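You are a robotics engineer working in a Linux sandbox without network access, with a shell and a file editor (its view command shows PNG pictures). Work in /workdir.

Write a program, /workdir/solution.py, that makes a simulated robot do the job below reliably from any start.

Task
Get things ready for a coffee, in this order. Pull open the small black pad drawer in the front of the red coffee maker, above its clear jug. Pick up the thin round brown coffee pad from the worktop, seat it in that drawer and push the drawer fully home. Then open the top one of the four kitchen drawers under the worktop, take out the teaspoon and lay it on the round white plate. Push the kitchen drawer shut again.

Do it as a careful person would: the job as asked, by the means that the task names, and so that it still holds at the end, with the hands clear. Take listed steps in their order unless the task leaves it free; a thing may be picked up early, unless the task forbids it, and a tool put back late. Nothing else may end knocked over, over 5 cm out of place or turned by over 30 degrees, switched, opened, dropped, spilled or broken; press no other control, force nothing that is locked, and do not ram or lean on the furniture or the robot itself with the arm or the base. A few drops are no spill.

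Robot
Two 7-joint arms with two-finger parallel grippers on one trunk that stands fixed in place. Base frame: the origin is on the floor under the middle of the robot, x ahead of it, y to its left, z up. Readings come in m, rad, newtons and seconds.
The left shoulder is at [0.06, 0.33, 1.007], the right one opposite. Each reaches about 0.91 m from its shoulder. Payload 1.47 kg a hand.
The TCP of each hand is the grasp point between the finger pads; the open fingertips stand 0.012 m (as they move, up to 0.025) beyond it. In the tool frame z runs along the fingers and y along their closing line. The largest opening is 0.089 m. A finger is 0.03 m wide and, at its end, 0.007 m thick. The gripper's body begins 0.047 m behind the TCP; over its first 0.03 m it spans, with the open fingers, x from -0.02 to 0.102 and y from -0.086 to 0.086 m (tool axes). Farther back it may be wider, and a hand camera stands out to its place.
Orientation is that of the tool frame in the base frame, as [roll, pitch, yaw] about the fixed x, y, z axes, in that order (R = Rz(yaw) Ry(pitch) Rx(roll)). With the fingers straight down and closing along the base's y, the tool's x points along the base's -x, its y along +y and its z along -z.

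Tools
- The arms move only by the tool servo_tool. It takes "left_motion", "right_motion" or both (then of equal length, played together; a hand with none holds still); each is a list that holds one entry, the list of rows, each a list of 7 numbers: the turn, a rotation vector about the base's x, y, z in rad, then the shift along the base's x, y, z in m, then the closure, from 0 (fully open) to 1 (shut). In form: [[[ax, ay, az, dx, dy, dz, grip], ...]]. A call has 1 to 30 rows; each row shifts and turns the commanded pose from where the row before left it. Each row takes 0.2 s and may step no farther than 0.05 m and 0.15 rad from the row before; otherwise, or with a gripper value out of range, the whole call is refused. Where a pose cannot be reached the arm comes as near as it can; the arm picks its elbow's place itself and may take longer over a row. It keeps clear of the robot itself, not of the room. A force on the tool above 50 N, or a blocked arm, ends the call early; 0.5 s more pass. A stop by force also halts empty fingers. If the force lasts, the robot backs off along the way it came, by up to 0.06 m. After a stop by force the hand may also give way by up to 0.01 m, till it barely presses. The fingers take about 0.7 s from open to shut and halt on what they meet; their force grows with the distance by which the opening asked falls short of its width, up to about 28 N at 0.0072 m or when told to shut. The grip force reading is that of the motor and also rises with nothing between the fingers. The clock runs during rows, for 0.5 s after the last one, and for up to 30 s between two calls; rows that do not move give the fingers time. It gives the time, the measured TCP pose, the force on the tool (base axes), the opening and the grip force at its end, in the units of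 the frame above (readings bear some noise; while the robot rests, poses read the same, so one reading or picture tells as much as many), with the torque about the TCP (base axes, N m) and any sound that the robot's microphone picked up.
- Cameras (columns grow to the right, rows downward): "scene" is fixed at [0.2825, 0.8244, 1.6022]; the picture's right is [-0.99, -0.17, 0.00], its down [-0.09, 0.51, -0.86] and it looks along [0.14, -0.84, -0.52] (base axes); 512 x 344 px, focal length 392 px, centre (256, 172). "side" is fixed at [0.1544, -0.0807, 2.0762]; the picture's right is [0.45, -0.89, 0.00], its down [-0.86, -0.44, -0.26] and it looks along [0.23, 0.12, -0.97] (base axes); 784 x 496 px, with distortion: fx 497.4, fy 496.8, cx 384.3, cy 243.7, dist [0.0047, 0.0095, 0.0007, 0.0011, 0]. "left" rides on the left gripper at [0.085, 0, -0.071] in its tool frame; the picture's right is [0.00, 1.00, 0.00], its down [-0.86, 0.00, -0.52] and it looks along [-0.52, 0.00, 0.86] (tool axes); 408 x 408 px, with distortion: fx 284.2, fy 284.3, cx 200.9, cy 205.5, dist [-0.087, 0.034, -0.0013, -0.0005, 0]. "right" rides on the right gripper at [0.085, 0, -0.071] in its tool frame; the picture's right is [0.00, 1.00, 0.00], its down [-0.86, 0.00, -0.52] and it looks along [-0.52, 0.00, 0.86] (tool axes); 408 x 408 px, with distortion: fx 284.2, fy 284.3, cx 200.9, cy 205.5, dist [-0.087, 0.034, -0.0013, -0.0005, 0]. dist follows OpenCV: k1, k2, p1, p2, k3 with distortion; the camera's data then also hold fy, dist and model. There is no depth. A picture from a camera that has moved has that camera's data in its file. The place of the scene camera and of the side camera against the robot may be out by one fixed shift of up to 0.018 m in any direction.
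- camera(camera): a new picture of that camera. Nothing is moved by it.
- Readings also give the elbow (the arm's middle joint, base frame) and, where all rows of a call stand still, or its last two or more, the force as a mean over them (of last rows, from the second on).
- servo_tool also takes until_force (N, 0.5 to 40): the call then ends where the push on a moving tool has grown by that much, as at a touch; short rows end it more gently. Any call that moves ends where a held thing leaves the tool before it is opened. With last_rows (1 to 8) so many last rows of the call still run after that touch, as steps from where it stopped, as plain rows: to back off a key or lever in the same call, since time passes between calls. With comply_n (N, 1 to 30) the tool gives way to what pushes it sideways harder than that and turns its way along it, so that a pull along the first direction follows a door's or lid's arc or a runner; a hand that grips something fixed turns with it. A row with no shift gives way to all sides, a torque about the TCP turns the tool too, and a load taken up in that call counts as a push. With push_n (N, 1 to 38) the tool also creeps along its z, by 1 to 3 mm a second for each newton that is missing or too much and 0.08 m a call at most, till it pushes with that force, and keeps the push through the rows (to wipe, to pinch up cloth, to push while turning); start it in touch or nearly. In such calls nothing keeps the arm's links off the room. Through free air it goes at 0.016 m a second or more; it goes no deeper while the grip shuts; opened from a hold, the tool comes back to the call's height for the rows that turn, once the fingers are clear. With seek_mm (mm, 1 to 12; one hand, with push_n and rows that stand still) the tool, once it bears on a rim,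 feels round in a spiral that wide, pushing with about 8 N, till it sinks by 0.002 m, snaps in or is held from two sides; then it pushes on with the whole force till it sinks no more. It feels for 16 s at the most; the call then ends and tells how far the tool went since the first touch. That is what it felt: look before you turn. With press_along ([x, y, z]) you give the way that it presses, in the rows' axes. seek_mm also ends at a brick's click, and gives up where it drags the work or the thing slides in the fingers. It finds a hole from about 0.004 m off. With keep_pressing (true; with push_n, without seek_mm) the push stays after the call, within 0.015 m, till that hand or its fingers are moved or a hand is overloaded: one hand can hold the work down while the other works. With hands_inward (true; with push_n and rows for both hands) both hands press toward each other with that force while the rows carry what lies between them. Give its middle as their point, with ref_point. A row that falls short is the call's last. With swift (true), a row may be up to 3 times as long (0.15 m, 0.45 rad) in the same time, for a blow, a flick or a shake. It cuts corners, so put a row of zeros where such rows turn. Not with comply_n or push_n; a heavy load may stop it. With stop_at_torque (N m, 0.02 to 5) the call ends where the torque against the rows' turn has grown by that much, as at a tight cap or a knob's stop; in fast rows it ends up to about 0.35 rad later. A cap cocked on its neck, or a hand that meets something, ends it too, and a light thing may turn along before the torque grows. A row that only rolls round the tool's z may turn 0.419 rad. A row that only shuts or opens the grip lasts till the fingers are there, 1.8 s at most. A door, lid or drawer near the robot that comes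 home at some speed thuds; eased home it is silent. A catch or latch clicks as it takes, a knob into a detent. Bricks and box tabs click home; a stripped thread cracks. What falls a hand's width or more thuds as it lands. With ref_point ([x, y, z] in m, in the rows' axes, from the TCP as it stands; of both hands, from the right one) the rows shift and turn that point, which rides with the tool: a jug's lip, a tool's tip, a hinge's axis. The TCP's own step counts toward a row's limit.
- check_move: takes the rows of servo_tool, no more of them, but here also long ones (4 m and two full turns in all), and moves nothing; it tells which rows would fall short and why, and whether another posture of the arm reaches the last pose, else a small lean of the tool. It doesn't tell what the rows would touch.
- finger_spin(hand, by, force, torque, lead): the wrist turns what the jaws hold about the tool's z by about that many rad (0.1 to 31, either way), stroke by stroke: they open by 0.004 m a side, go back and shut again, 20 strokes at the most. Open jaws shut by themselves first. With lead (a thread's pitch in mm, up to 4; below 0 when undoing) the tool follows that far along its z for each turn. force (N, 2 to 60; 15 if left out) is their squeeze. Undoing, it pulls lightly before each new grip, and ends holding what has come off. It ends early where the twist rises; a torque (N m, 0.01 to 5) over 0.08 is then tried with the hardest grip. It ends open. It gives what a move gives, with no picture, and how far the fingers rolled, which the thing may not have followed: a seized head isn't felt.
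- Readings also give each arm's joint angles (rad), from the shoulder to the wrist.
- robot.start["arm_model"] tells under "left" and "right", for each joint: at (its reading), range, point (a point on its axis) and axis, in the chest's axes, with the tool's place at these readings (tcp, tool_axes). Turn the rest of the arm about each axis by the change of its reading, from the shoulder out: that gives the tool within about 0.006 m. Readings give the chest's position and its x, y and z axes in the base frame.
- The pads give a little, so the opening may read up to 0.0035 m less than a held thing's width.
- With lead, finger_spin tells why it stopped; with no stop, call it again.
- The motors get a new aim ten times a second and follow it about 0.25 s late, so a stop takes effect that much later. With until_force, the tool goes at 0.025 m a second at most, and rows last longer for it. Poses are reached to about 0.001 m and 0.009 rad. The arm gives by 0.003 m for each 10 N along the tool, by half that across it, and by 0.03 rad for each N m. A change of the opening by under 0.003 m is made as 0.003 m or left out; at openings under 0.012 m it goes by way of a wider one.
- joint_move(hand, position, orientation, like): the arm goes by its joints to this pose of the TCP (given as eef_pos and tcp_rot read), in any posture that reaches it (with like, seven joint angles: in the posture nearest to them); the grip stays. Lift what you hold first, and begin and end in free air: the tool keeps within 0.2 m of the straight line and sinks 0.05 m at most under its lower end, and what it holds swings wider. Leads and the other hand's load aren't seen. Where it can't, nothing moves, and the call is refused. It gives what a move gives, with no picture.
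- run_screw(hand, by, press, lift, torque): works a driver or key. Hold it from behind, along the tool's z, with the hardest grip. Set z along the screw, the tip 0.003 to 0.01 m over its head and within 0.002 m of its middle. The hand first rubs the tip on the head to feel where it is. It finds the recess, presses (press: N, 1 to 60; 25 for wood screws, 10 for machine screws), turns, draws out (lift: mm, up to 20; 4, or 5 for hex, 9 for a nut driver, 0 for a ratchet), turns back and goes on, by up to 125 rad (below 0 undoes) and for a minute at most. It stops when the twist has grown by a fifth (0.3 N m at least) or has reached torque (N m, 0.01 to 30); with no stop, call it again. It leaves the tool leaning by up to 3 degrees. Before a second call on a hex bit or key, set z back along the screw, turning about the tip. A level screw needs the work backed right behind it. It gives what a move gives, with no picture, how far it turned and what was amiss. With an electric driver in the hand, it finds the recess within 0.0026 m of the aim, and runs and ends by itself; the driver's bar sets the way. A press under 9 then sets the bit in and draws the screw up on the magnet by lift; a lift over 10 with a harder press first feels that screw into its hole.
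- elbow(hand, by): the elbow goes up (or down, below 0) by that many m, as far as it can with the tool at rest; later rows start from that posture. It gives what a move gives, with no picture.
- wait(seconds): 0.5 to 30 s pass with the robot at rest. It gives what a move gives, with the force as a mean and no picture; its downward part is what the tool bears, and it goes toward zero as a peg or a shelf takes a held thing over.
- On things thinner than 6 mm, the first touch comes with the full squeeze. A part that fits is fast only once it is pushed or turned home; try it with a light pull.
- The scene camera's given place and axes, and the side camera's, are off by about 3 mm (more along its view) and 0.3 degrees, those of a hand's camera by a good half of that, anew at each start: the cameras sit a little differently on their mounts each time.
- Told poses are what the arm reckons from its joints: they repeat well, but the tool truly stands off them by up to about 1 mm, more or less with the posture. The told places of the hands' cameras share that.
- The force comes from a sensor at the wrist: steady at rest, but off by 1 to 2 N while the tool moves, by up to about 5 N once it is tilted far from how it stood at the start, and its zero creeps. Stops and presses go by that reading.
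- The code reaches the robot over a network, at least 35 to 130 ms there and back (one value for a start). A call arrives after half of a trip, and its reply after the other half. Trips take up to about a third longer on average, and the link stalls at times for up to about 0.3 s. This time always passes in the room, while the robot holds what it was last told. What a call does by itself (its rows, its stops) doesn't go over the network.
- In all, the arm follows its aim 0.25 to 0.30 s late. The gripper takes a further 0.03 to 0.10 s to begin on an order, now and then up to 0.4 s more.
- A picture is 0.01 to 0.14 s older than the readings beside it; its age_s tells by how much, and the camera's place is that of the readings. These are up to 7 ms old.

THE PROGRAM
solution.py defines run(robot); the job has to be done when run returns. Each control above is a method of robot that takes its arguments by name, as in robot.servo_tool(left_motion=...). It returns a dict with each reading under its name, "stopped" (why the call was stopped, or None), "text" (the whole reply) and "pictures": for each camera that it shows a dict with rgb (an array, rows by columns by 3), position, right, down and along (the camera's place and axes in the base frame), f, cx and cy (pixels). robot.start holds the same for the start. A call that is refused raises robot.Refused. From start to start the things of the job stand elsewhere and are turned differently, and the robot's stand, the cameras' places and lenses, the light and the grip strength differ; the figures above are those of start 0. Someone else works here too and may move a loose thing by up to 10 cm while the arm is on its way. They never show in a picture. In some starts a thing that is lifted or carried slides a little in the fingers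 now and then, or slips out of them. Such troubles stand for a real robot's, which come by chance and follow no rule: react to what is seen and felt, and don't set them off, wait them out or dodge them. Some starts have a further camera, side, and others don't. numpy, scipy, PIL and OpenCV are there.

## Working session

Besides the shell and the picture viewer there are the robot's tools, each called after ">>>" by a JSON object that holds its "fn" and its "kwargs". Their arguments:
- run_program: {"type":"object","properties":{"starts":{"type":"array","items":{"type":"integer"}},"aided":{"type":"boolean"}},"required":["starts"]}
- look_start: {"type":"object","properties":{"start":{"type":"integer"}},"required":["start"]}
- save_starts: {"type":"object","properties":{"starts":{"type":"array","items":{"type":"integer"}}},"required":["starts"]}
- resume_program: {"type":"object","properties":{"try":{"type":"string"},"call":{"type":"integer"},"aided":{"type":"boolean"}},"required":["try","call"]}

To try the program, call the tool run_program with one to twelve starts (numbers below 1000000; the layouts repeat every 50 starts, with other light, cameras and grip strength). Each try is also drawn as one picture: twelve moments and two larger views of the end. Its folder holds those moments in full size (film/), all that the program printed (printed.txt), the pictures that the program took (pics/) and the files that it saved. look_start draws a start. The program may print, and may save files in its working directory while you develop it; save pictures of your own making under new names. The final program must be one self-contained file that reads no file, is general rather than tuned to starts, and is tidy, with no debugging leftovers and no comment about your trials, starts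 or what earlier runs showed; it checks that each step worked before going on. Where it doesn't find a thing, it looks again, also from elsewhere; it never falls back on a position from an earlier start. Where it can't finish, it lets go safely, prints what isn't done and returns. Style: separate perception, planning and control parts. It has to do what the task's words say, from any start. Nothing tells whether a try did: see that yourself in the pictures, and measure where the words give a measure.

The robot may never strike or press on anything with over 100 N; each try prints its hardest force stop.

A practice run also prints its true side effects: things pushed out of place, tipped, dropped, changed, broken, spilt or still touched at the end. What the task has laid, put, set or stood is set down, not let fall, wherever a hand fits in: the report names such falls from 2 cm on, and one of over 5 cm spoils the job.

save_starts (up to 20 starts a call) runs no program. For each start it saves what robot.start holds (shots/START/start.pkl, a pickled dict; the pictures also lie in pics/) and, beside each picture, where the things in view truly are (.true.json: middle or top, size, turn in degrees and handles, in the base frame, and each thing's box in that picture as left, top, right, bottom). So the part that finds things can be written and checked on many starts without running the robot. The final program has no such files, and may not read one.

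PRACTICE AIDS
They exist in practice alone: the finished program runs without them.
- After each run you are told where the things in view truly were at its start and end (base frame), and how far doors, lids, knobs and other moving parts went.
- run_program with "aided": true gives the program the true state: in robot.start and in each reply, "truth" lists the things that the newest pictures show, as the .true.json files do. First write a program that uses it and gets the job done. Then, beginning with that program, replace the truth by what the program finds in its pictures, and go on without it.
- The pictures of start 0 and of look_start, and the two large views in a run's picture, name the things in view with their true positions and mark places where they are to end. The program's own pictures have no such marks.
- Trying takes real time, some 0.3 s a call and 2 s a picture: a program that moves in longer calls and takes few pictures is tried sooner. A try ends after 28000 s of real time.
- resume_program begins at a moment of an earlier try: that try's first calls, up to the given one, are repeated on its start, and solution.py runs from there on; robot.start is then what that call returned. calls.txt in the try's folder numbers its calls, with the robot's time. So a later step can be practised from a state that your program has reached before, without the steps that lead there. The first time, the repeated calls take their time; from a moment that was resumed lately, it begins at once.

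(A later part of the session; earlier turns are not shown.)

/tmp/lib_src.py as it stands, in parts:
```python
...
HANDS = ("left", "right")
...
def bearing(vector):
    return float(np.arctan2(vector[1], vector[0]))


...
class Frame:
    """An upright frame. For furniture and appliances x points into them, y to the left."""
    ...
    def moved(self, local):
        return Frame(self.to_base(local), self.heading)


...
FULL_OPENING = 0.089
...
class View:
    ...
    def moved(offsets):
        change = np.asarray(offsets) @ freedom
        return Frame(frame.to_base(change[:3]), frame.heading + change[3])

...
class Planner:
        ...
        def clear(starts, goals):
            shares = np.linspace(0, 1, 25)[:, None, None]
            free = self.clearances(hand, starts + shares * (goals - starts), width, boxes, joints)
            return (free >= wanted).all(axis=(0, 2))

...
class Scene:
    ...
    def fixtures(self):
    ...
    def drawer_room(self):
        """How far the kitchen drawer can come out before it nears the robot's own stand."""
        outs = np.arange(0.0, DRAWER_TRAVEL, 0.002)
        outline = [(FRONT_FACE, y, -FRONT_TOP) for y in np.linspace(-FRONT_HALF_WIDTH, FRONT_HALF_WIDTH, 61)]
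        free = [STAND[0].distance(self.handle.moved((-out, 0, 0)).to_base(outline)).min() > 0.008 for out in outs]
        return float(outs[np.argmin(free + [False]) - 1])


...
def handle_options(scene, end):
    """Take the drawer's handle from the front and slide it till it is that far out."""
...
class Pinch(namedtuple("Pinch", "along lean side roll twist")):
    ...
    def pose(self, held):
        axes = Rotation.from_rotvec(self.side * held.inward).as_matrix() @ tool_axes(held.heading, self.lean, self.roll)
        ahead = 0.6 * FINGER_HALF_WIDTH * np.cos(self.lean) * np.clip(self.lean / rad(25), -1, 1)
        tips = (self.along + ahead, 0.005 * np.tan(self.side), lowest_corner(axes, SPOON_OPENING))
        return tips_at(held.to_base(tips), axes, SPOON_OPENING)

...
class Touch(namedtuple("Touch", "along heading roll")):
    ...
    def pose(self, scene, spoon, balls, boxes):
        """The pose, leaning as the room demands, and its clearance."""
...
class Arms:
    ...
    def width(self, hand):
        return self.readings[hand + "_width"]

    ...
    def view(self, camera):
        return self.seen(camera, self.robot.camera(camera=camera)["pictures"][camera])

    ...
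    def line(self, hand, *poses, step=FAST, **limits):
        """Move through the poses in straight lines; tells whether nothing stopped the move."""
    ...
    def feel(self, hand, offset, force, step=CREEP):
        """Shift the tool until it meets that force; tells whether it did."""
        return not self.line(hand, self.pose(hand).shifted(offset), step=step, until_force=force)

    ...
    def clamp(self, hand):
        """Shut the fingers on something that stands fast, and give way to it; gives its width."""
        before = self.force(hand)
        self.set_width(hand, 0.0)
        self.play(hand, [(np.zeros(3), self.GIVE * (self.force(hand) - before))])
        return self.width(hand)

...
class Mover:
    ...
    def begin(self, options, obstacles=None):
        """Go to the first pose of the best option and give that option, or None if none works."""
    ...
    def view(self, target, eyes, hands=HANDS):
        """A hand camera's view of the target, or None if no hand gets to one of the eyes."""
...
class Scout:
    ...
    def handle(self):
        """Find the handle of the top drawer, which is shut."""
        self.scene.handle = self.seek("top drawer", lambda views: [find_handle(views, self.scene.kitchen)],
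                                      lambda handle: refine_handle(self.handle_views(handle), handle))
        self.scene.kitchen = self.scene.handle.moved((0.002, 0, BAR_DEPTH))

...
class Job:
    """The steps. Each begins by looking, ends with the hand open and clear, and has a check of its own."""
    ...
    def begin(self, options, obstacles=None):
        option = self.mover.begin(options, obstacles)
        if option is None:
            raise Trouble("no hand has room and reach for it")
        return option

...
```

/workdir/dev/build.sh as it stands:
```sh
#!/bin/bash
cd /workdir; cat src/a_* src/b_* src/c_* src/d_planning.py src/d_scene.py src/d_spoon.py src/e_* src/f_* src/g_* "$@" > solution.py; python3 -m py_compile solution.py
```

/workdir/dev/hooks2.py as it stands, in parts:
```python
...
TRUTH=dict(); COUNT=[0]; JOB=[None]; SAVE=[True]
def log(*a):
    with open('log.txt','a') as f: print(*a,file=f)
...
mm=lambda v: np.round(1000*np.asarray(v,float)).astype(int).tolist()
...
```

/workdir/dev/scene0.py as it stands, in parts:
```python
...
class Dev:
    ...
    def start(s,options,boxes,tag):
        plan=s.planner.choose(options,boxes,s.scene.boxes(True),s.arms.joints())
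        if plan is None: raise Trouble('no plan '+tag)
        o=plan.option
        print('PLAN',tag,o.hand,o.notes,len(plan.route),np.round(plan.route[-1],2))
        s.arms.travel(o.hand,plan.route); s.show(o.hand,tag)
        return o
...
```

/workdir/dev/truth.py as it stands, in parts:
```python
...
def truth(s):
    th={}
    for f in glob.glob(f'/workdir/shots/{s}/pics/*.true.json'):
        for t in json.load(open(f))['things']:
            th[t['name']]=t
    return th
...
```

View /workdir/view/m1.png

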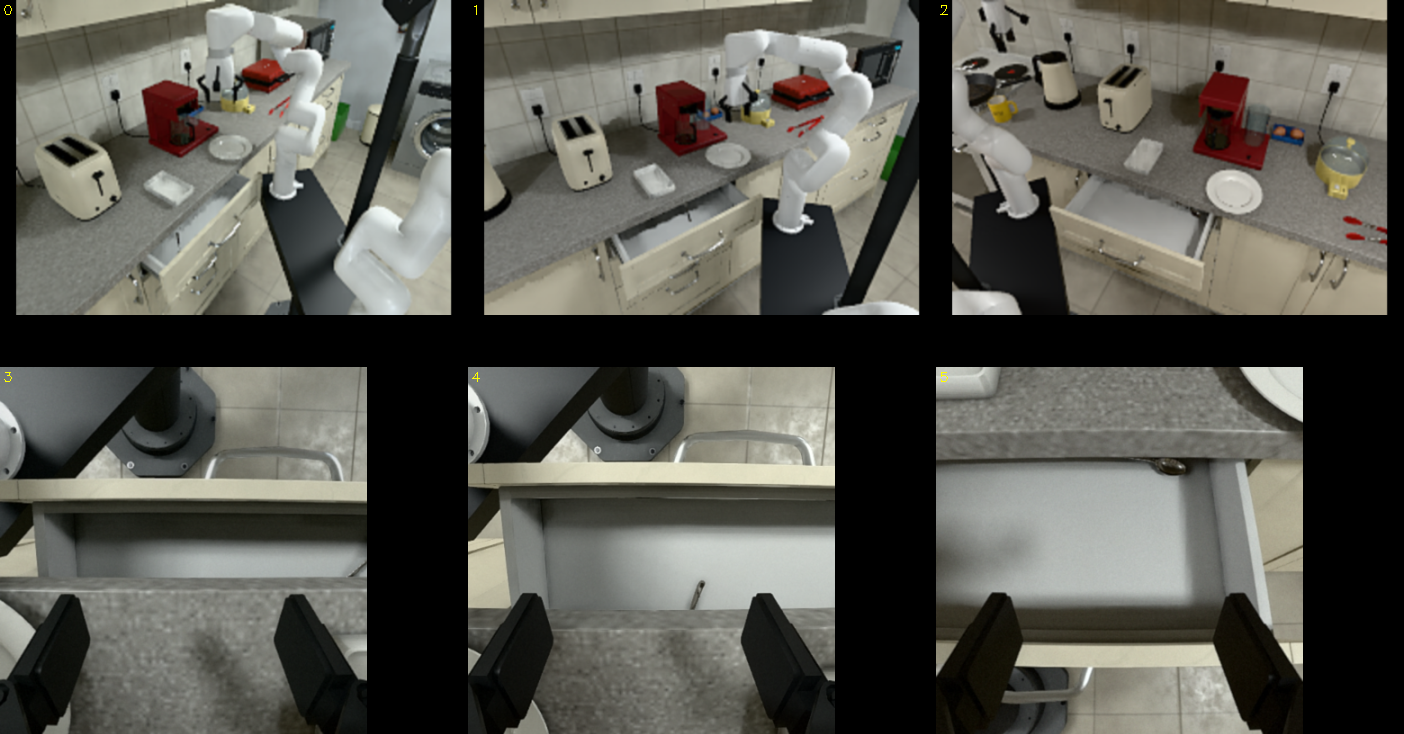

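```bash
cd /workdir && cat > dev/resume.py <<'E'
def resumed(robot):
    """A Job at the moment of resuming, with the true scene."""
    import os; sys.path.insert(0,'/workdir/dev'); import truth as TR
    n=int(os.getcwd().split('start')[1].split('_')[0]); now=dict(robot.start); st=TR.start(n); T0[0]=time.process_time()
    TRUTH.clear(); TRUTH.update(TR.truth(n)); d=TRUTH['top cooker side unit drawer']; yaw=bearing(-np.array(d['axis'])); H=Frame(np.array(d['handles'][0]),yaw)
    robot.start=st; job=Job(robot); job.arms.readings=now; sc=job.scene
    job.arms.closure={h:float(np.clip(1-job.arms.width(h)/FULL_OPENING,0,1)) for h in HANDS}
    sc.kitchen=H.moved((0.002,0,0.114)); sc.handle=H; sc.maker=Frame(np.array(TRUTH['coffee maker pad drawer']['handles'][0]),yaw).moved((0.073,0,-0.185))
    for c in ('scene',)+HANDS: job.arms.view(c)
    sc.drawer_out=TRUTH['top cooker side unit drawer']['now']; sc.basket_out=TRUTH['coffee maker pad drawer']['now']
    return job
E
cat > dev/x1.py <<'E'
def run(robot):
    job=resumed(robot); sc=job.scene; A=job.arms; log('out',sc.drawer_out,'room',sc.drawer_room())
    o=job.begin(handle_options(sc,sc.drawer_out+0.03),sc.fixtures()); h=o.hand
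    A.line(h,o.poses[1],step=0.012); A.clamp(h); p=A.pose(h)
    A.feel(h,-0.06*sc.handle.inward,25); print('moved',mm((p.position-A.pose(h).position)@sc.handle.inward),'from',sc.drawer_out,'room',sc.drawer_room(),A.readings['stopped'])
E
dev/build.sh dev/hooks2.py dev/resume.py dev/x1.py; for n in 35 1 32 4 3; do t=$(grep "STEP lay the teaspoon on the plate 1 " runs/019_start$n/log.txt | awk '{print $NF}'); echo $n $t $(grep -n " $t" runs/019_start$n/calls.txt | head -2); done; head -3 runs/019_start35/calls.txt
```

```text
35 215.0 170:170 215.0 s servo_tool
1 133.8 105:105 133.8 s servo_tool
32 143.3 105:105 143.3 s servo_tool
4 141.9 104:104 141.9 s servo_tool
3 178.6 124:124 178.6 s servo_tool
1 0.8 s servo_tool
2 1.0 s camera
3 2.0 s servo_tool
```

```bash
cd /workdir; ls; wc -l src/*; cat dev/build.sh; cat dev/hooks2.py; cat dev/resume.py; cat dev/x1.py; cat dev/sum.sh
```

```text
__pycache__
dev
pics
runs
shots
solution.py
src
start0
view
  136 src/a_geometry.py
  104 src/b_shapes.py
  395 src/c_perception.py
  177 src/d_planning.py
  174 src/d_scene.py
  170 src/d_spoon.py
  175 src/e_control.py
  178 src/f_scout.py
  254 src/g_job.py
 1763 total
#!/bin/bash
cd /workdir; cat src/a_* src/b_* src/c_* src/d_planning.py src/d_scene.py src/d_spoon.py src/e_* src/f_* src/g_* "$@" > solution.py; python3 -m py_compile solution.py
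# ---- development hooks
import pickle, time, sys, traceback
TRUTH=dict(); COUNT=[0]; JOB=[None]; SAVE=[True]
def log(*a):
    with open('log.txt','a') as f: print(*a,file=f)
def _caller():
    f=sys._getframe(2); names=[]
    while f and len(names)<12:
        names.append(f.f_code.co_name); f=f.f_back
    for n in names:
        if n not in('view','look','confirm','<listcomp>','seek','view_from','places','_w','<lambda>','<genexpr>'): return n.replace('_','')
    return 'x'
def _view(self,camera):
    rep=self.robot.camera(camera=camera); p=rep['pictures'][camera]
    for x in rep.get('truth',[]): TRUTH[x['name']]=x
    COUNT[0]+=1
    v=self.seen(camera,p); q=dict(p); q['rgb']=cv2.imencode('.png',p['rgb'])[1]; name='%02d_%s.pkl'%(COUNT[0],_caller())
    pickle.dump((q,list(TRUTH.values()),{k:v for k,v in self.readings.items() if k not in('pictures','arm_model','text','truth')},camera,[x['name'] for x in rep.get('truth',[])]),open(name,'wb'))
    log('   view',name,camera); return v
Arms.view=_view
def _wrap(cls,name,after):
    f=getattr(cls,name)
    def _w(self,*a,**k):
        try: r=f(self,*a,**k)
        except Trouble as e:
            log('  !',name,e); raise
        try: after(self,r,*a,**k)
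        except Exception as e: log('  (hook',name,repr(e),')')
        return r
    setattr(cls,name,_w)
mm=lambda v: np.round(1000*np.asarray(v,float)).astype(int).tolist()
def _play(self,r,hand,rows,**k):
    l=self.readings; who=sys._getframe(2).f_code.co_name
    if who=='line': who=sys._getframe(4).f_code.co_name if sys._getframe(3).f_code.co_name=='_w' else sys._getframe(3).f_code.co_name
    if who=='go' and not l['stopped']: return
    snd=[x for x in l.get('text','').split('\n') if any(w in x.lower() for w in('sound','heard','click','thud'))]
    st=l['stopped'] or ''
    log('    ',who,hand[0],'t',l['t'],'p',mm(l[hand+'_eef_pos']),'F',l[hand+'_ft_force'],'w',l[hand+'_width'],'FELT' if 'as much as was asked' in st else st[:110],*snd)
_wrap(Arms,'play',_play)
def _true_maker():
    b=TRUTH['coffee maker pad drawer']; return Frame(np.array(b['handles'][0]),bearing(-np.array(b['axis']))).moved((0.073+b['now'],0,-0.185)),b['now']
def _maker(self,r):
    m,now=_true_maker(); s=self.scene
    log('  MAKER err',mm(m.to_local(s.maker.origin)),round(np.degrees(wrapped(s.maker.heading-m.heading)),1),'out',mm(s.basket_out),'true',mm(now),'pad',None if r is None else mm(s.basket().to_local(r)), 'truepad',mm(m.moved((-now,0,BASKET_FLOOR)).to_local(TRUTH['coffee pad']['centre'])),TRUTH['coffee pad']['tilt'])
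_wrap(Scout,'maker',_maker); _wrap(Scout,'basket',_maker)
_wrap(Scout,'pad',lambda s,r: log('  PAD err',mm(r[0]-TRUTH['coffee pad']['centre']),'at',mm(s.scene.kitchen.to_local(r[0]))))
_wrap(Scout,'pad_ahead',lambda s,r,*a: log('  PADAHEAD err',None if r is None else mm(r-TRUTH['coffee pad']['centre'])))
_wrap(Scout,'plate',lambda s,r: log('  PLATE err',mm(r[0].origin-TRUTH['plate 2h']['top'])))
_wrap(Scout,'plate_below',lambda s,r,*a: log('  PLATEBELOW err',mm(r-TRUTH['plate 2h']['top']),TRUTH['teaspoon']['tilt']))
def _handle(self,r):
    d=TRUTH['top cooker side unit drawer']; h=Frame(np.array(d['handles'][0]),bearing(-np.array(d['axis']))); s=self.scene
    log('  HANDLE err',mm(h.to_local(s.drawer().origin)),round(np.degrees(wrapped(s.handle.heading-h.heading)),1),'out',mm(s.drawer_out),'true',mm(d['now']),'room',mm(s.drawer_room()))
_wrap(Scout,'handle',_handle); _wrap(Scout,'drawer',_handle)
def spoon_text(sc):
    t=TRUTH['teaspoon']; return f"spoon {mm(sc.handle.to_local(t['centre']))} yaw {round(np.degrees(wrapped(rad(t['yaw'])-sc.handle.heading)))} tilt {t['tilt']}"
def _spoon(self,r,*a):
    t=TRUTH['teaspoon']; T=Frame(np.array(t['centre']),rad(t['yaw']))
    log('  SPOON err',None if r is None else (mm(T.to_local(r.origin)),round(np.degrees(wrapped(r.heading-T.heading)))),spoon_text(self.scene),'out',mm(self.scene.drawer_out))
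_wrap(Scout,'spoon_near',_spoon)
def _begin(self,o,options,*a):
    if o is None: log('  NOPLAN',sys._getframe(2).f_code.co_name,len(options))
    elif o.width==PAD_OPENING: log('  PLAN',o.hand,'pad',round(o.penalty,2))
    elif o.notes: log('  PLAN',o.hand,type(o.notes['hold']).__name__,np.round(o.notes['hold'],3).tolist(),'cpu',round(time.process_time()-T0[0]))
_wrap(Mover,'begin',_begin)
_achieve=Job.achieve; T0=[0]
def _a(self,step):
    n=[0]
    def act():
        n[0]+=1; log('STEP',step.words,n[0],'t',self.arms.readings['t']); step.act()
    def check():
        r=step.check(); log('CHECK',r); return r
    return _achieve(self,Step(step.words,act,check,step.attempts))
Job.achieve=_a
_print=print
def run(robot):
    T0[0]=time.process_time(); TRUTH.clear()
    for x in robot.start.get('truth',[]): TRUTH[x['name']]=x
    job=JOB[0]=Job(robot); undone=job.carry_out(); log('END',undone,'cpu',round(time.process_time()-T0[0]))
    print('undone',undone)
def resumed(robot):
    """A Job at the moment of resuming, with the true scene."""
    import os; sys.path.insert(0,'/workdir/dev'); import truth as TR
    n=int(os.getcwd().split('start')[1].split('_')[0]); now=dict(robot.start); st=TR.start(n); T0[0]=time.process_time()
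    TRUTH.clear(); TRUTH.update(TR.truth(n)); d=TRUTH['top cooker side unit drawer']; yaw=bearing(-np.array(d['axis'])); H=Frame(np.array(d['handles'][0]),yaw)
    robot.start=st; job=Job(robot); job.arms.readings=now; sc=job.scene
    job.arms.closure={h:float(np.clip(1-job.arms.width(h)/FULL_OPENING,0,1)) for h in HANDS}
    sc.kitchen=H.moved((0.002,0,0.114)); sc.handle=H; sc.maker=Frame(np.array(TRUTH['coffee maker pad drawer']['handles'][0]),yaw).moved((0.073,0,-0.185))
    for c in ('scene',)+HANDS: job.arms.view(c)
    sc.drawer_out=TRUTH['top cooker side unit drawer']['now']; sc.basket_out=TRUTH['coffee maker pad drawer']['now']
    return job
def run(robot):
    job=resumed(robot); sc=job.scene; A=job.arms; log('out',sc.drawer_out,'room',sc.drawer_room())
    o=job.begin(handle_options(sc,sc.drawer_out+0.03),sc.fixtures()); h=o.hand
    A.line(h,o.poses[1],step=0.012); A.clamp(h); p=A.pose(h)
    A.feel(h,-0.06*sc.handle.inward,25); print('moved',mm((p.position-A.pose(h).position)@sc.handle.inward),'from',sc.drawer_out,'room',sc.drawer_room(),A.readings['stopped'])
#!/bin/bash
# short account of runs: dev/sum.sh 018
for d in /workdir/runs/$1_start${2:-*}; do echo "== $(basename $d): $(grep -E '^END' $d/log.txt)"; grep -E "  !|NOPLAN|CHECK False|hook|thud|left the|stopped|PLAN .* (Touch|Pinch)|SPOON" $d/log.txt | uniq -c | cut -c6-${W:-135}; grep -vE "^undone" $d/printed.txt | uniq -c | tail -8 | cut -c1-160; done
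```

```bash
cd /workdir; cat src/g_job.py
```

```text
# ======================================================================================
# The job
# ======================================================================================

Step = namedtuple("Step", "words act check attempts")
Tactic = namedtuple("Tactic", "holds sketch plan act")


class Job:
    """The steps. Each begins by looking, ends with the hand open and clear, and has a check of its own."""
    HOME = 0.008  # as near to shut as the cameras can tell

    def __init__(self, robot):
        self.scene = Scene()
        self.mover = Mover(robot, self.scene)
        self.arms = self.mover.arms
        self.scout = Scout(self.mover, robot.start["pictures"])
        self.spoon = None
        self.failures = Counter()

    def achieve(self, step):
        for _ in range(step.attempts):
            try:
                step.act()
            except Trouble as trouble:
                print(f"Trying to {step.words}: {trouble}.")
            with suppress(Trouble):
                if step.check():
                    return True
        return False

    def begin(self, options, obstacles=None):
        option = self.mover.begin(options, obstacles)
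        if option is None:
            raise Trouble("no hand has room and reach for it")
        return option

    def slide(self, options, thickness, home_forces=()):
        """Grip a part of a drawer and slide it; with home_forces, on by feel to its stop. Gives how far it came out."""
        arms, option = self.arms, self.begin(options, self.scene.fixtures())
        hand, (_, first, last, clear) = option.hand, option.poses
        way = last.position - first.position
        along = way / np.linalg.norm(way)
        try:
            if not arms.line(hand, first, step=arms.SLOW, until_force=8):
                raise Trouble("the fingers met something on their way to the drawer")
            if abs(arms.clamp(hand) - thickness) > 0.005:
                raise Trouble("the fingers missed the drawer")
            start = arms.pose(hand)
            if not home_forces:
                arms.line(hand, start.shifted(way), step=0.007)
            elif np.linalg.norm(way) > 0.02:
                arms.line(hand, start.shifted(way - 0.012 * along), step=0.005, until_force=home_forces[-1])
            for force in home_forces:
                felt = not arms.line(hand, start.shifted(way + 0.012 * along), step=0.001, until_force=force)
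                if (start.position + way - arms.pose(hand).position) @ along < 0.006:
                    arms.line(hand, arms.pose(hand).shifted(0.003 * felt * along), step=0.001)
                    break
            if abs(arms.width(hand) - thickness) > 0.005:
                raise Trouble("the drawer slipped from the fingers")
            return arms.pose(hand).position - first.position
        finally:
            arms.set_width(hand, option.width)
            arms.go(hand, arms.pose(hand).shifted(clear.position - last.position))

    def set_down(self, hand, opening):
        """Lower what the hand holds till it is borne, and open the fingers."""
        if self.arms.holding(hand):
            self.arms.feel(hand, -0.3 * UP, 2.5)
        self.arms.set_width(hand, opening)

    # The coffee maker

    def open_basket(self):
        if self.scene.kitchen is None:
            self.scout.worktop()
        self.scout.maker()
        self.slide(tab_options(self.scene, BASKET_TRAVEL - 0.002), TAB_WIDTH)

    def basket_is_open(self):
        if self.scene.maker:
            self.scout.basket()
        return self.scene.basket_out > BASKET_TRAVEL - 0.012

    def seat_pad(self):
        arms, (pad, view) = self.arms, self.scout.pad()
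        option = self.begin(pad_options(self.scene, pad, lambda heading: 5 * clutter(view, pad, heading)))
        hand, (_, hold, lifted, *carry, seat) = option.hand, option.poses
        seen = self.scout.pad_ahead(hand, pad)
        if seen is None or np.linalg.norm(seen - pad) > 0.015:
            raise Trouble("the pad is no longer where it was")
        hold = hold.shifted((seen - pad) / 2)
        try:
            arms.go(hand, hold.shifted(0.035 * UP))
            arms.feel(hand, -0.045 * UP, 4, step=0.004)
            arms.go(hand, arms.pose(hand).shifted(0.0048 * UP), step=0.003)
            if abs(arms.set_width(hand, 0.0) - 2 * PAD_RADIUS) > 0.008:
                raise Trouble("the fingers missed the pad")
            if not (arms.line(hand, lifted, step=0.015) and arms.line(hand, *carry, step=0.025) and arms.holding(hand)):
                self.scout.last_seen["coffee pad"] = arms.pose(hand).position
                raise Trouble("the pad did not get to the drawer")
            arms.go(hand, carry[-1])
            arms.feel(hand, seat.position - arms.pose(hand).position, 3, step=0.004)
            arms.set_width(hand, 2 * PAD_RADIUS + 0.007)
            arms.set_width(hand, 2 * PAD_RADIUS - 0.002)
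        except Trouble:
            self.set_down(hand, PAD_OPENING)
            raise
        finally:
            arms.go(hand, arms.pose(hand).shifted(0.04 * UP), step=0.01)

    def pad_is_seated(self):
        pad = self.scout.basket()
        return pad is not None and np.linalg.norm(self.scene.basket().to_local(pad)[:2]) < 0.009

    def shut_basket(self):
        self.slide(tab_options(self.scene, 0.0), TAB_WIDTH, home_forces=(4, 8, 16))
        self.scene.basket_out = 0.0

    def basket_is_shut(self):
        self.scout.maker()
        return self.scene.basket_out < self.HOME

    # The kitchen drawer

    def slide_drawer(self, options, thickness, end, home_forces=()):
        scene = self.scene
        try:
            scene.drawer_out -= self.slide(options(scene, end), thickness, home_forces) @ scene.handle.inward
        except Trouble:
            self.scout.drawer()
            raise

    def open_drawer(self):
        """Pull the handle till there is room to take the drawer's front from above, then that."""
        scene = self.scene
        if scene.handle is None:
            self.scout.handle()
        end = min(scene.drawer_room(), WIDE_OPEN)
        if scene.drawer_out < RIM_FREE - 0.02:
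            self.slide_drawer(handle_options, 2 * BAR_RADIUS, RIM_FREE if end > RIM_FREE + 0.055 else end)
        if not self.drawer_is_open():
            self.slide_drawer(rim_options, FRONT_BACK - FRONT_FACE, end)

    def drawer_is_open(self):
        return self.scene.handle is not None and self.scene.drawer_out > min(self.scene.drawer_room(), WIDE_OPEN) - 0.015

    def shut_drawer(self):
        if self.scene.drawer_out > RIM_FREE + 0.055:
            self.slide_drawer(rim_options, FRONT_BACK - FRONT_FACE, RIM_FREE)
        self.slide_drawer(handle_options, 2 * BAR_RADIUS, 0.0, home_forces=(28, 40))

    def drawer_is_shut(self):
        self.scout.drawer()
        return self.scene.drawer_out < self.HOME

    # The teaspoon

    def lay_spoon(self):
        """Pinch the spoon and carry it to the plate; where the hand has no room for that, draw it nearer first."""
        self.plate, _ = self.scout.plate()
        self.spoon = self.scout.spoon(self.spoon)
        tactics = [Tactic(PLAIN_PINCHES, pinch_sketches, carrying_options, self.carry_spoon),
                   Tactic(TOUCHES, touch_sketches, dragging_options, self.drag_spoon),
                   Tactic(AWKWARD_PINCHES, pinch_sketches, carrying_options, self.carry_spoon)]
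        for rank, tactic in sorted(enumerate(tactics), key=lambda entry: entry[0] + 0.6 * self.failures[entry[0]]):
            sketches = tactic.sketch(self.scene, self.spoon, self.plate.origin, [hold for hold in tactic.holds if not self.failures[hold]])
            for hold in self.mover.planner.holds(sketches, self.arms.joints(), 12):
                if option := self.mover.begin(tactic.plan(self.scene, self.spoon, hold, self.plate.origin)):
                    self.failures.update([rank, hold])
                    return tactic.act(option)
        raise Trouble("no hand has room to get at the teaspoon")

    def descend(self, hand, way):
        """Go down the way until the fingertips touch."""
        if not self.arms.line(hand, *rest_of(way[:0:-1], self.arms.pose(hand)), step=0.005, until_force=7):
            raise Trouble("the hand met something on its way down")
        self.arms.feel(hand, way[0].backed(-0.008).position - self.arms.pose(hand).position, 3)

    def ascend(self, hand, way):
        return self.arms.line(hand, *rest_of(way[1:], self.arms.pose(hand)), step=0.005, until_force=8)

    def drag_spoon(self, option):
        hand, way, stroke = option.hand, option.notes["way"], option.notes["stroke"]
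        try:
            self.descend(hand, way)
            way = option.notes["back"]
            self.arms.rub(hand, stroke, 4)
            self.spoon = Frame(self.spoon.origin + (stroke[-1].position - stroke[0].position) * (1, 1, 0), self.spoon.heading)
        finally:
            self.ascend(hand, way)

    def carry_spoon(self, option):
        arms, hand, way, carry = self.arms, option.hand, option.notes["way"], option.notes["carry"]
        try:
            self.descend(hand, way)
            if option.notes["hold"].side:
                arms.set_width(hand, 0.013)
                arms.feel(hand, -0.008 * UP, 3)
            arms.set_width(hand, 0.0)
            if not arms.holding(hand):
                raise Trouble("the fingers missed the teaspoon")
            if not (self.ascend(hand, way) and arms.holding(hand)):
                raise Trouble("the teaspoon did not come up")
        except Trouble:
            if arms.holding(hand):
                self.descend(hand, way)
            arms.set_width(hand, SPOON_OPENING)
            self.ascend(hand, way)
            raise
        try:
            if not (arms.line(hand, *carry, step=0.025) and arms.holding(hand)):
                raise Trouble("the teaspoon did not get to the plate")
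            moved = self.scout.plate_below(hand, self.plate.origin) - self.plate.origin
            if np.linalg.norm(moved) > 0.02:
                arms.go(hand, carry[-1].shifted(moved), step=0.025)
        finally:
            self.spoon = Frame(self.scene.ground_under(arms.pose(hand).position), option.notes["heading"])
            above = arms.pose(hand)
            self.set_down(hand, SPOON_OPENING)
            arms.go(hand, above.shifted(0.02 * UP))

    def spoon_is_on_plate(self):
        if self.spoon is None or self.spoon.origin[2] < self.scene.handle.origin[2]:
            return False
        plate, view = self.scout.plate()
        spoon = find_spoon([view], plate, around(0.115), [], 0.4)
        return spoon is not None and np.linalg.norm(plate.to_local(spoon.origin)) < 0.035

    def carry_out(self):
        """Do the steps in their order; gives the words of those that are not done."""
        errands = [(Step("pull open the pad drawer", self.open_basket, self.basket_is_open, 3),
                    Step("seat the coffee pad in its drawer", self.seat_pad, self.pad_is_seated, 6),
                    Step("push the pad drawer home", self.shut_basket, self.basket_is_shut, 3)),
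                   (Step("open the top kitchen drawer", self.open_drawer, self.drawer_is_open, 4),
                    Step("lay the teaspoon on the plate", self.lay_spoon, self.spoon_is_on_plate, 10),
                    Step("push the kitchen drawer shut", self.shut_drawer, self.drawer_is_shut, 3))]
        undone = []
        for opening, *rest in errands:
            if undone or not self.achieve(opening):
                undone += [opening, *rest]
            else:
                undone += [step for step in rest if not self.achieve(step)]
        for hand in HANDS if self.scene.kitchen else ():
            with suppress(Trouble):
                self.mover.park(hand)
        return [step.words for step in undone]


def run(robot):
    undone = Job(robot).carry_out()
    print("Not done: " + "; ".join(undone) + "." if undone else "The pad is in the coffee maker and the teaspoon is on the plate.")
```

```bash
cd /workdir; cat src/f_scout.py
```

```text
# ======================================================================================
# Looking: where to point the cameras, and what to conclude from their pictures
# ======================================================================================

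def around(reach):
    return [(-reach, reach)] * 2


class Scout:
    """Finds things roughly in wide views and then exactly from near, and keeps the scene up to date."""
    WORKTOP = (0.0, 0.45), (-0.9, 0.9)
    NEARBY = around(0.12)  # a loose thing may have been moved meanwhile

    def __init__(self, mover, pictures):
        self.mover, self.arms, self.scene = mover, mover.arms, mover.scene
        self.fixed = [camera for camera in pictures if camera not in HANDS]
        self.wide = [self.arms.seen(camera, pictures[camera]) for camera in (*HANDS, *self.fixed)]
        self.last_seen = {}

    def look(self, frame, target, *eyes):
        view = self.mover.view(frame.to_base(target), frame.to_base(eyes))
        if view is None:
            raise Trouble("no hand gets to where its camera has to look from")
        return view

    def surveys(self):
        """Sets of wide views: those at hand, and then new ones from other places along the worktop."""
        yield self.wide
        kitchen = self.scene.kitchen
        for places in ((-0.2, 0.2), (0.45, 0.0, -0.45)):
            for hand in HANDS:
                self.mover.park(hand)
            views = [self.arms.view(camera) for camera in self.fixed]
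            for y in np.add(places, kitchen.to_local(BASE.origin)[1]):
                views.append(self.mover.view(kitchen.to_base((0.08, y, 0)), kitchen.to_base([(-0.22, y, 0.4), (-0.28, y, 0.33)])))
            self.wide = [view for view in views[::-1] if view]
            yield self.wide

    def seek(self, name, spot, confirm):
        """Try the place where a thing was last seen, then those that spot(views) gives, till confirm(place) finds it."""
        def places():
            yield self.last_seen.get(name)
            for views in self.surveys():
                yield from spot(views)

        for place in places():
            with suppress(Trouble):
                if place is not None and (found := confirm(place)) is not None:
                    self.last_seen[name] = found
                    return found
        raise Trouble(f"the {name} is nowhere to be seen")

    def worktop(self):
        for tilt, shift in ((0, -0.06), (-25, 0.06), (50, -0.06)):
            pairs = []
            for hand in HANDS:
                position, axes = self.arms.pose(hand)
                first = Pose(position, turn("y", rad(tilt)) @ axes)
                pairs.append([self.arms.view_from(hand, pose) for pose in (first, first.shifted((shift, 0, 0)))])
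            if kitchen := find_worktop(pairs):
                self.scene.kitchen = refine_edge([view for pair in pairs for view in pair], kitchen)
                return
        raise Trouble("the worktop is nowhere to be seen")

    def maker(self):
        """Find the coffee maker, and how far its basket is out."""
        def confirm(maker):
            self.scene.maker = maker
            views = [self.look(maker, (-0.05, -0.02, 0.13), (-0.36, y, 0.34), (-0.42, y, 0.3)) for y in (-0.08, 0.08)]
            maker = find_maker(views, kitchen)
            maker = maker and refine_maker(views, maker)
            basket = maker and find_basket(views[-1], maker)
            if basket:
                self.scene.maker, self.scene.basket_out = maker, -maker.to_local(basket.origin)[0]
                return maker
            return None

        kitchen = self.scene.kitchen
        self.seek("coffee maker", lambda views: [find_maker(views, kitchen)], confirm)

    def basket(self):
        """Look into the basket from near; gives where the pad lies in or on it, or None."""
        for aside in (0.0, 0.06):
            maker = self.scene.maker
            view = self.look(maker, (-0.1, 0, BASKET_FLOOR), (-0.245, aside, 0.38), (-0.3, aside, 0.36), (-0.36, aside, 0.34))
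            if basket := find_basket(view, maker):
                x, y, _ = maker.to_local(basket.origin)
                self.scene.maker, self.scene.basket_out = maker.moved((0, y, 0)), -x
                return find_pad(view, basket.moved(BASKET_FLOOR * UP), around(0.05), 0.5)
            self.maker()
        raise Trouble("the pad drawer is not to be seen")

    def on_worktop(self, point):
        return Frame(np.append(point[:2], self.scene.kitchen.origin[2]), self.scene.kitchen.heading)

    def pad(self):
        """The point under the pad, and a near view of it."""
        def confirm(place):
            views.append(self.look(self.on_worktop(place), (0, 0, 0), (-0.12, 0, 0.25), (-0.2, 0, 0.25)))
            return find_pad(views[-1], self.on_worktop(place), self.NEARBY, 0.45)

        views = []
        return self.seek("coffee pad", lambda wide: (find_pad(view, self.scene.kitchen, self.WORKTOP, 0.55) for view in wide), confirm), views[-1]

    def pad_ahead(self, hand, pad):
        """The pad's place as the hand that is about to take it sees it, or None."""
        return find_pad(self.arms.view(hand), self.on_worktop(pad), self.NEARBY, 0.4)

    def plate(self):
        """The middle of the plate's floor, and a near view of it."""
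        def confirm(place):
            views.append(self.look(self.on_worktop(place), (0, 0, 0), (-0.12, 0, 0.29), (-0.22, 0, 0.3)))
            return find_plate(views[-1], self.on_worktop(place), self.NEARBY, 0.5)

        views = []
        middle = self.seek("plate", lambda wide: (find_plate(view, self.scene.kitchen, self.WORKTOP, 0.55) for view in wide), confirm)
        return self.on_worktop(middle).moved(PLATE_FLOOR * UP), views[-1]

    def plate_below(self, hand, plate):
        """The plate's middle as the hand over it sees it; where it was, if the hand does not see it."""
        middle = find_plate(self.arms.view(hand), self.on_worktop(plate), self.NEARBY, 0.4)
        return plate if middle is None else middle + PLATE_FLOOR * UP

    def handle_views(self, handle):
        return [self.look(handle, (0, 0, 0), (-0.12, 0, 0.28), (-0.16, 0, 0.28)),
                self.look(handle, (0, 0, -0.02), (-0.2, 0, 0.1), (-0.2, 0, 0.15), (-0.13, 0, 0.15))]

    def handle(self):
        """Find the handle of the top drawer, which is shut."""
        self.scene.handle = self.seek("top drawer", lambda views: [find_handle(views, self.scene.kitchen)],
                                      lambda handle: refine_handle(self.handle_views(handle), handle))
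        self.scene.kitchen = self.scene.handle.moved((0.002, 0, BAR_DEPTH))

    def drawer(self):
        """See how far the kitchen drawer is out."""
        handle = find_drawer(self.handle_views(self.scene.drawer()), self.scene.handle)
        if handle is None:
            raise Trouble("the drawer's handle is not to be seen")
        self.scene.drawer_out = -self.scene.handle.to_local(handle.origin)[0]

    def spoon_near(self, spoon, spans, least):
        """The spoon's frame from a near view that shows all of it, or None."""
        screens = self.scene.screens()
        place = Frame(spoon.origin, self.scene.kitchen.heading)
        view = self.look(place, (0, 0, 0), *clear_eyes(place, spoon.to_base(SPOON_OUTLINE), screens))
        return find_spoon([view], place, spans, screens, least)

    def spoon_in_drawer(self):
        """Look the drawer's floor over, from above and then from lower down; None if the spoon is not there."""
        scene = self.scene
        floor = scene.handle.moved(TRAY_FLOOR * UP)
        front = max(-0.27, TRAY_FRONT - scene.drawer_out)
        for middle, height in ((front / 2 + 0.02, 0.337), (0.12, 0.2)):
            views = [self.look(floor, (middle, y, 0), (front, y, height), (front + 0.05, y, height)) for y in (-0.11, 0.11)]
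            spoon = find_spoon(views, floor, self.tray_spans(floor.origin, 1.0), scene.screens(), 0.12)
            if spoon := spoon and self.spoon_near(spoon, self.tray_spans(spoon.origin, 0.13), 0.2):
                return spoon
        return None

    def spoon(self, expected):
        """The spoon's frame: near the expected one, if that is given, or anywhere in the drawer."""
        spoon = None
        if expected and expected.origin[2] > self.scene.handle.origin[2]:
            spoon = self.spoon_near(expected, around(0.15), 0.3)
        elif expected:
            spoon = self.spoon_near(expected, self.tray_spans(expected.origin, 0.15), 0.3)
        spoon = spoon or self.spoon_in_drawer()
        if spoon is None:
            raise Trouble("the teaspoon is nowhere to be seen")
        return spoon

    def tray_spans(self, point, reach):
        """The ranges of x and y that the drawer's floor has within reach of the point."""
        x, y, _ = self.scene.drawer().to_local(point)
        spans = (TRAY_FRONT - x, TRAY_BACK - x), (-TRAY_HALF_WIDTH - y, TRAY_HALF_WIDTH - y)
        return [(max(low + 0.005, -reach), min(high - 0.005, reach)) for low, high in spans]
```

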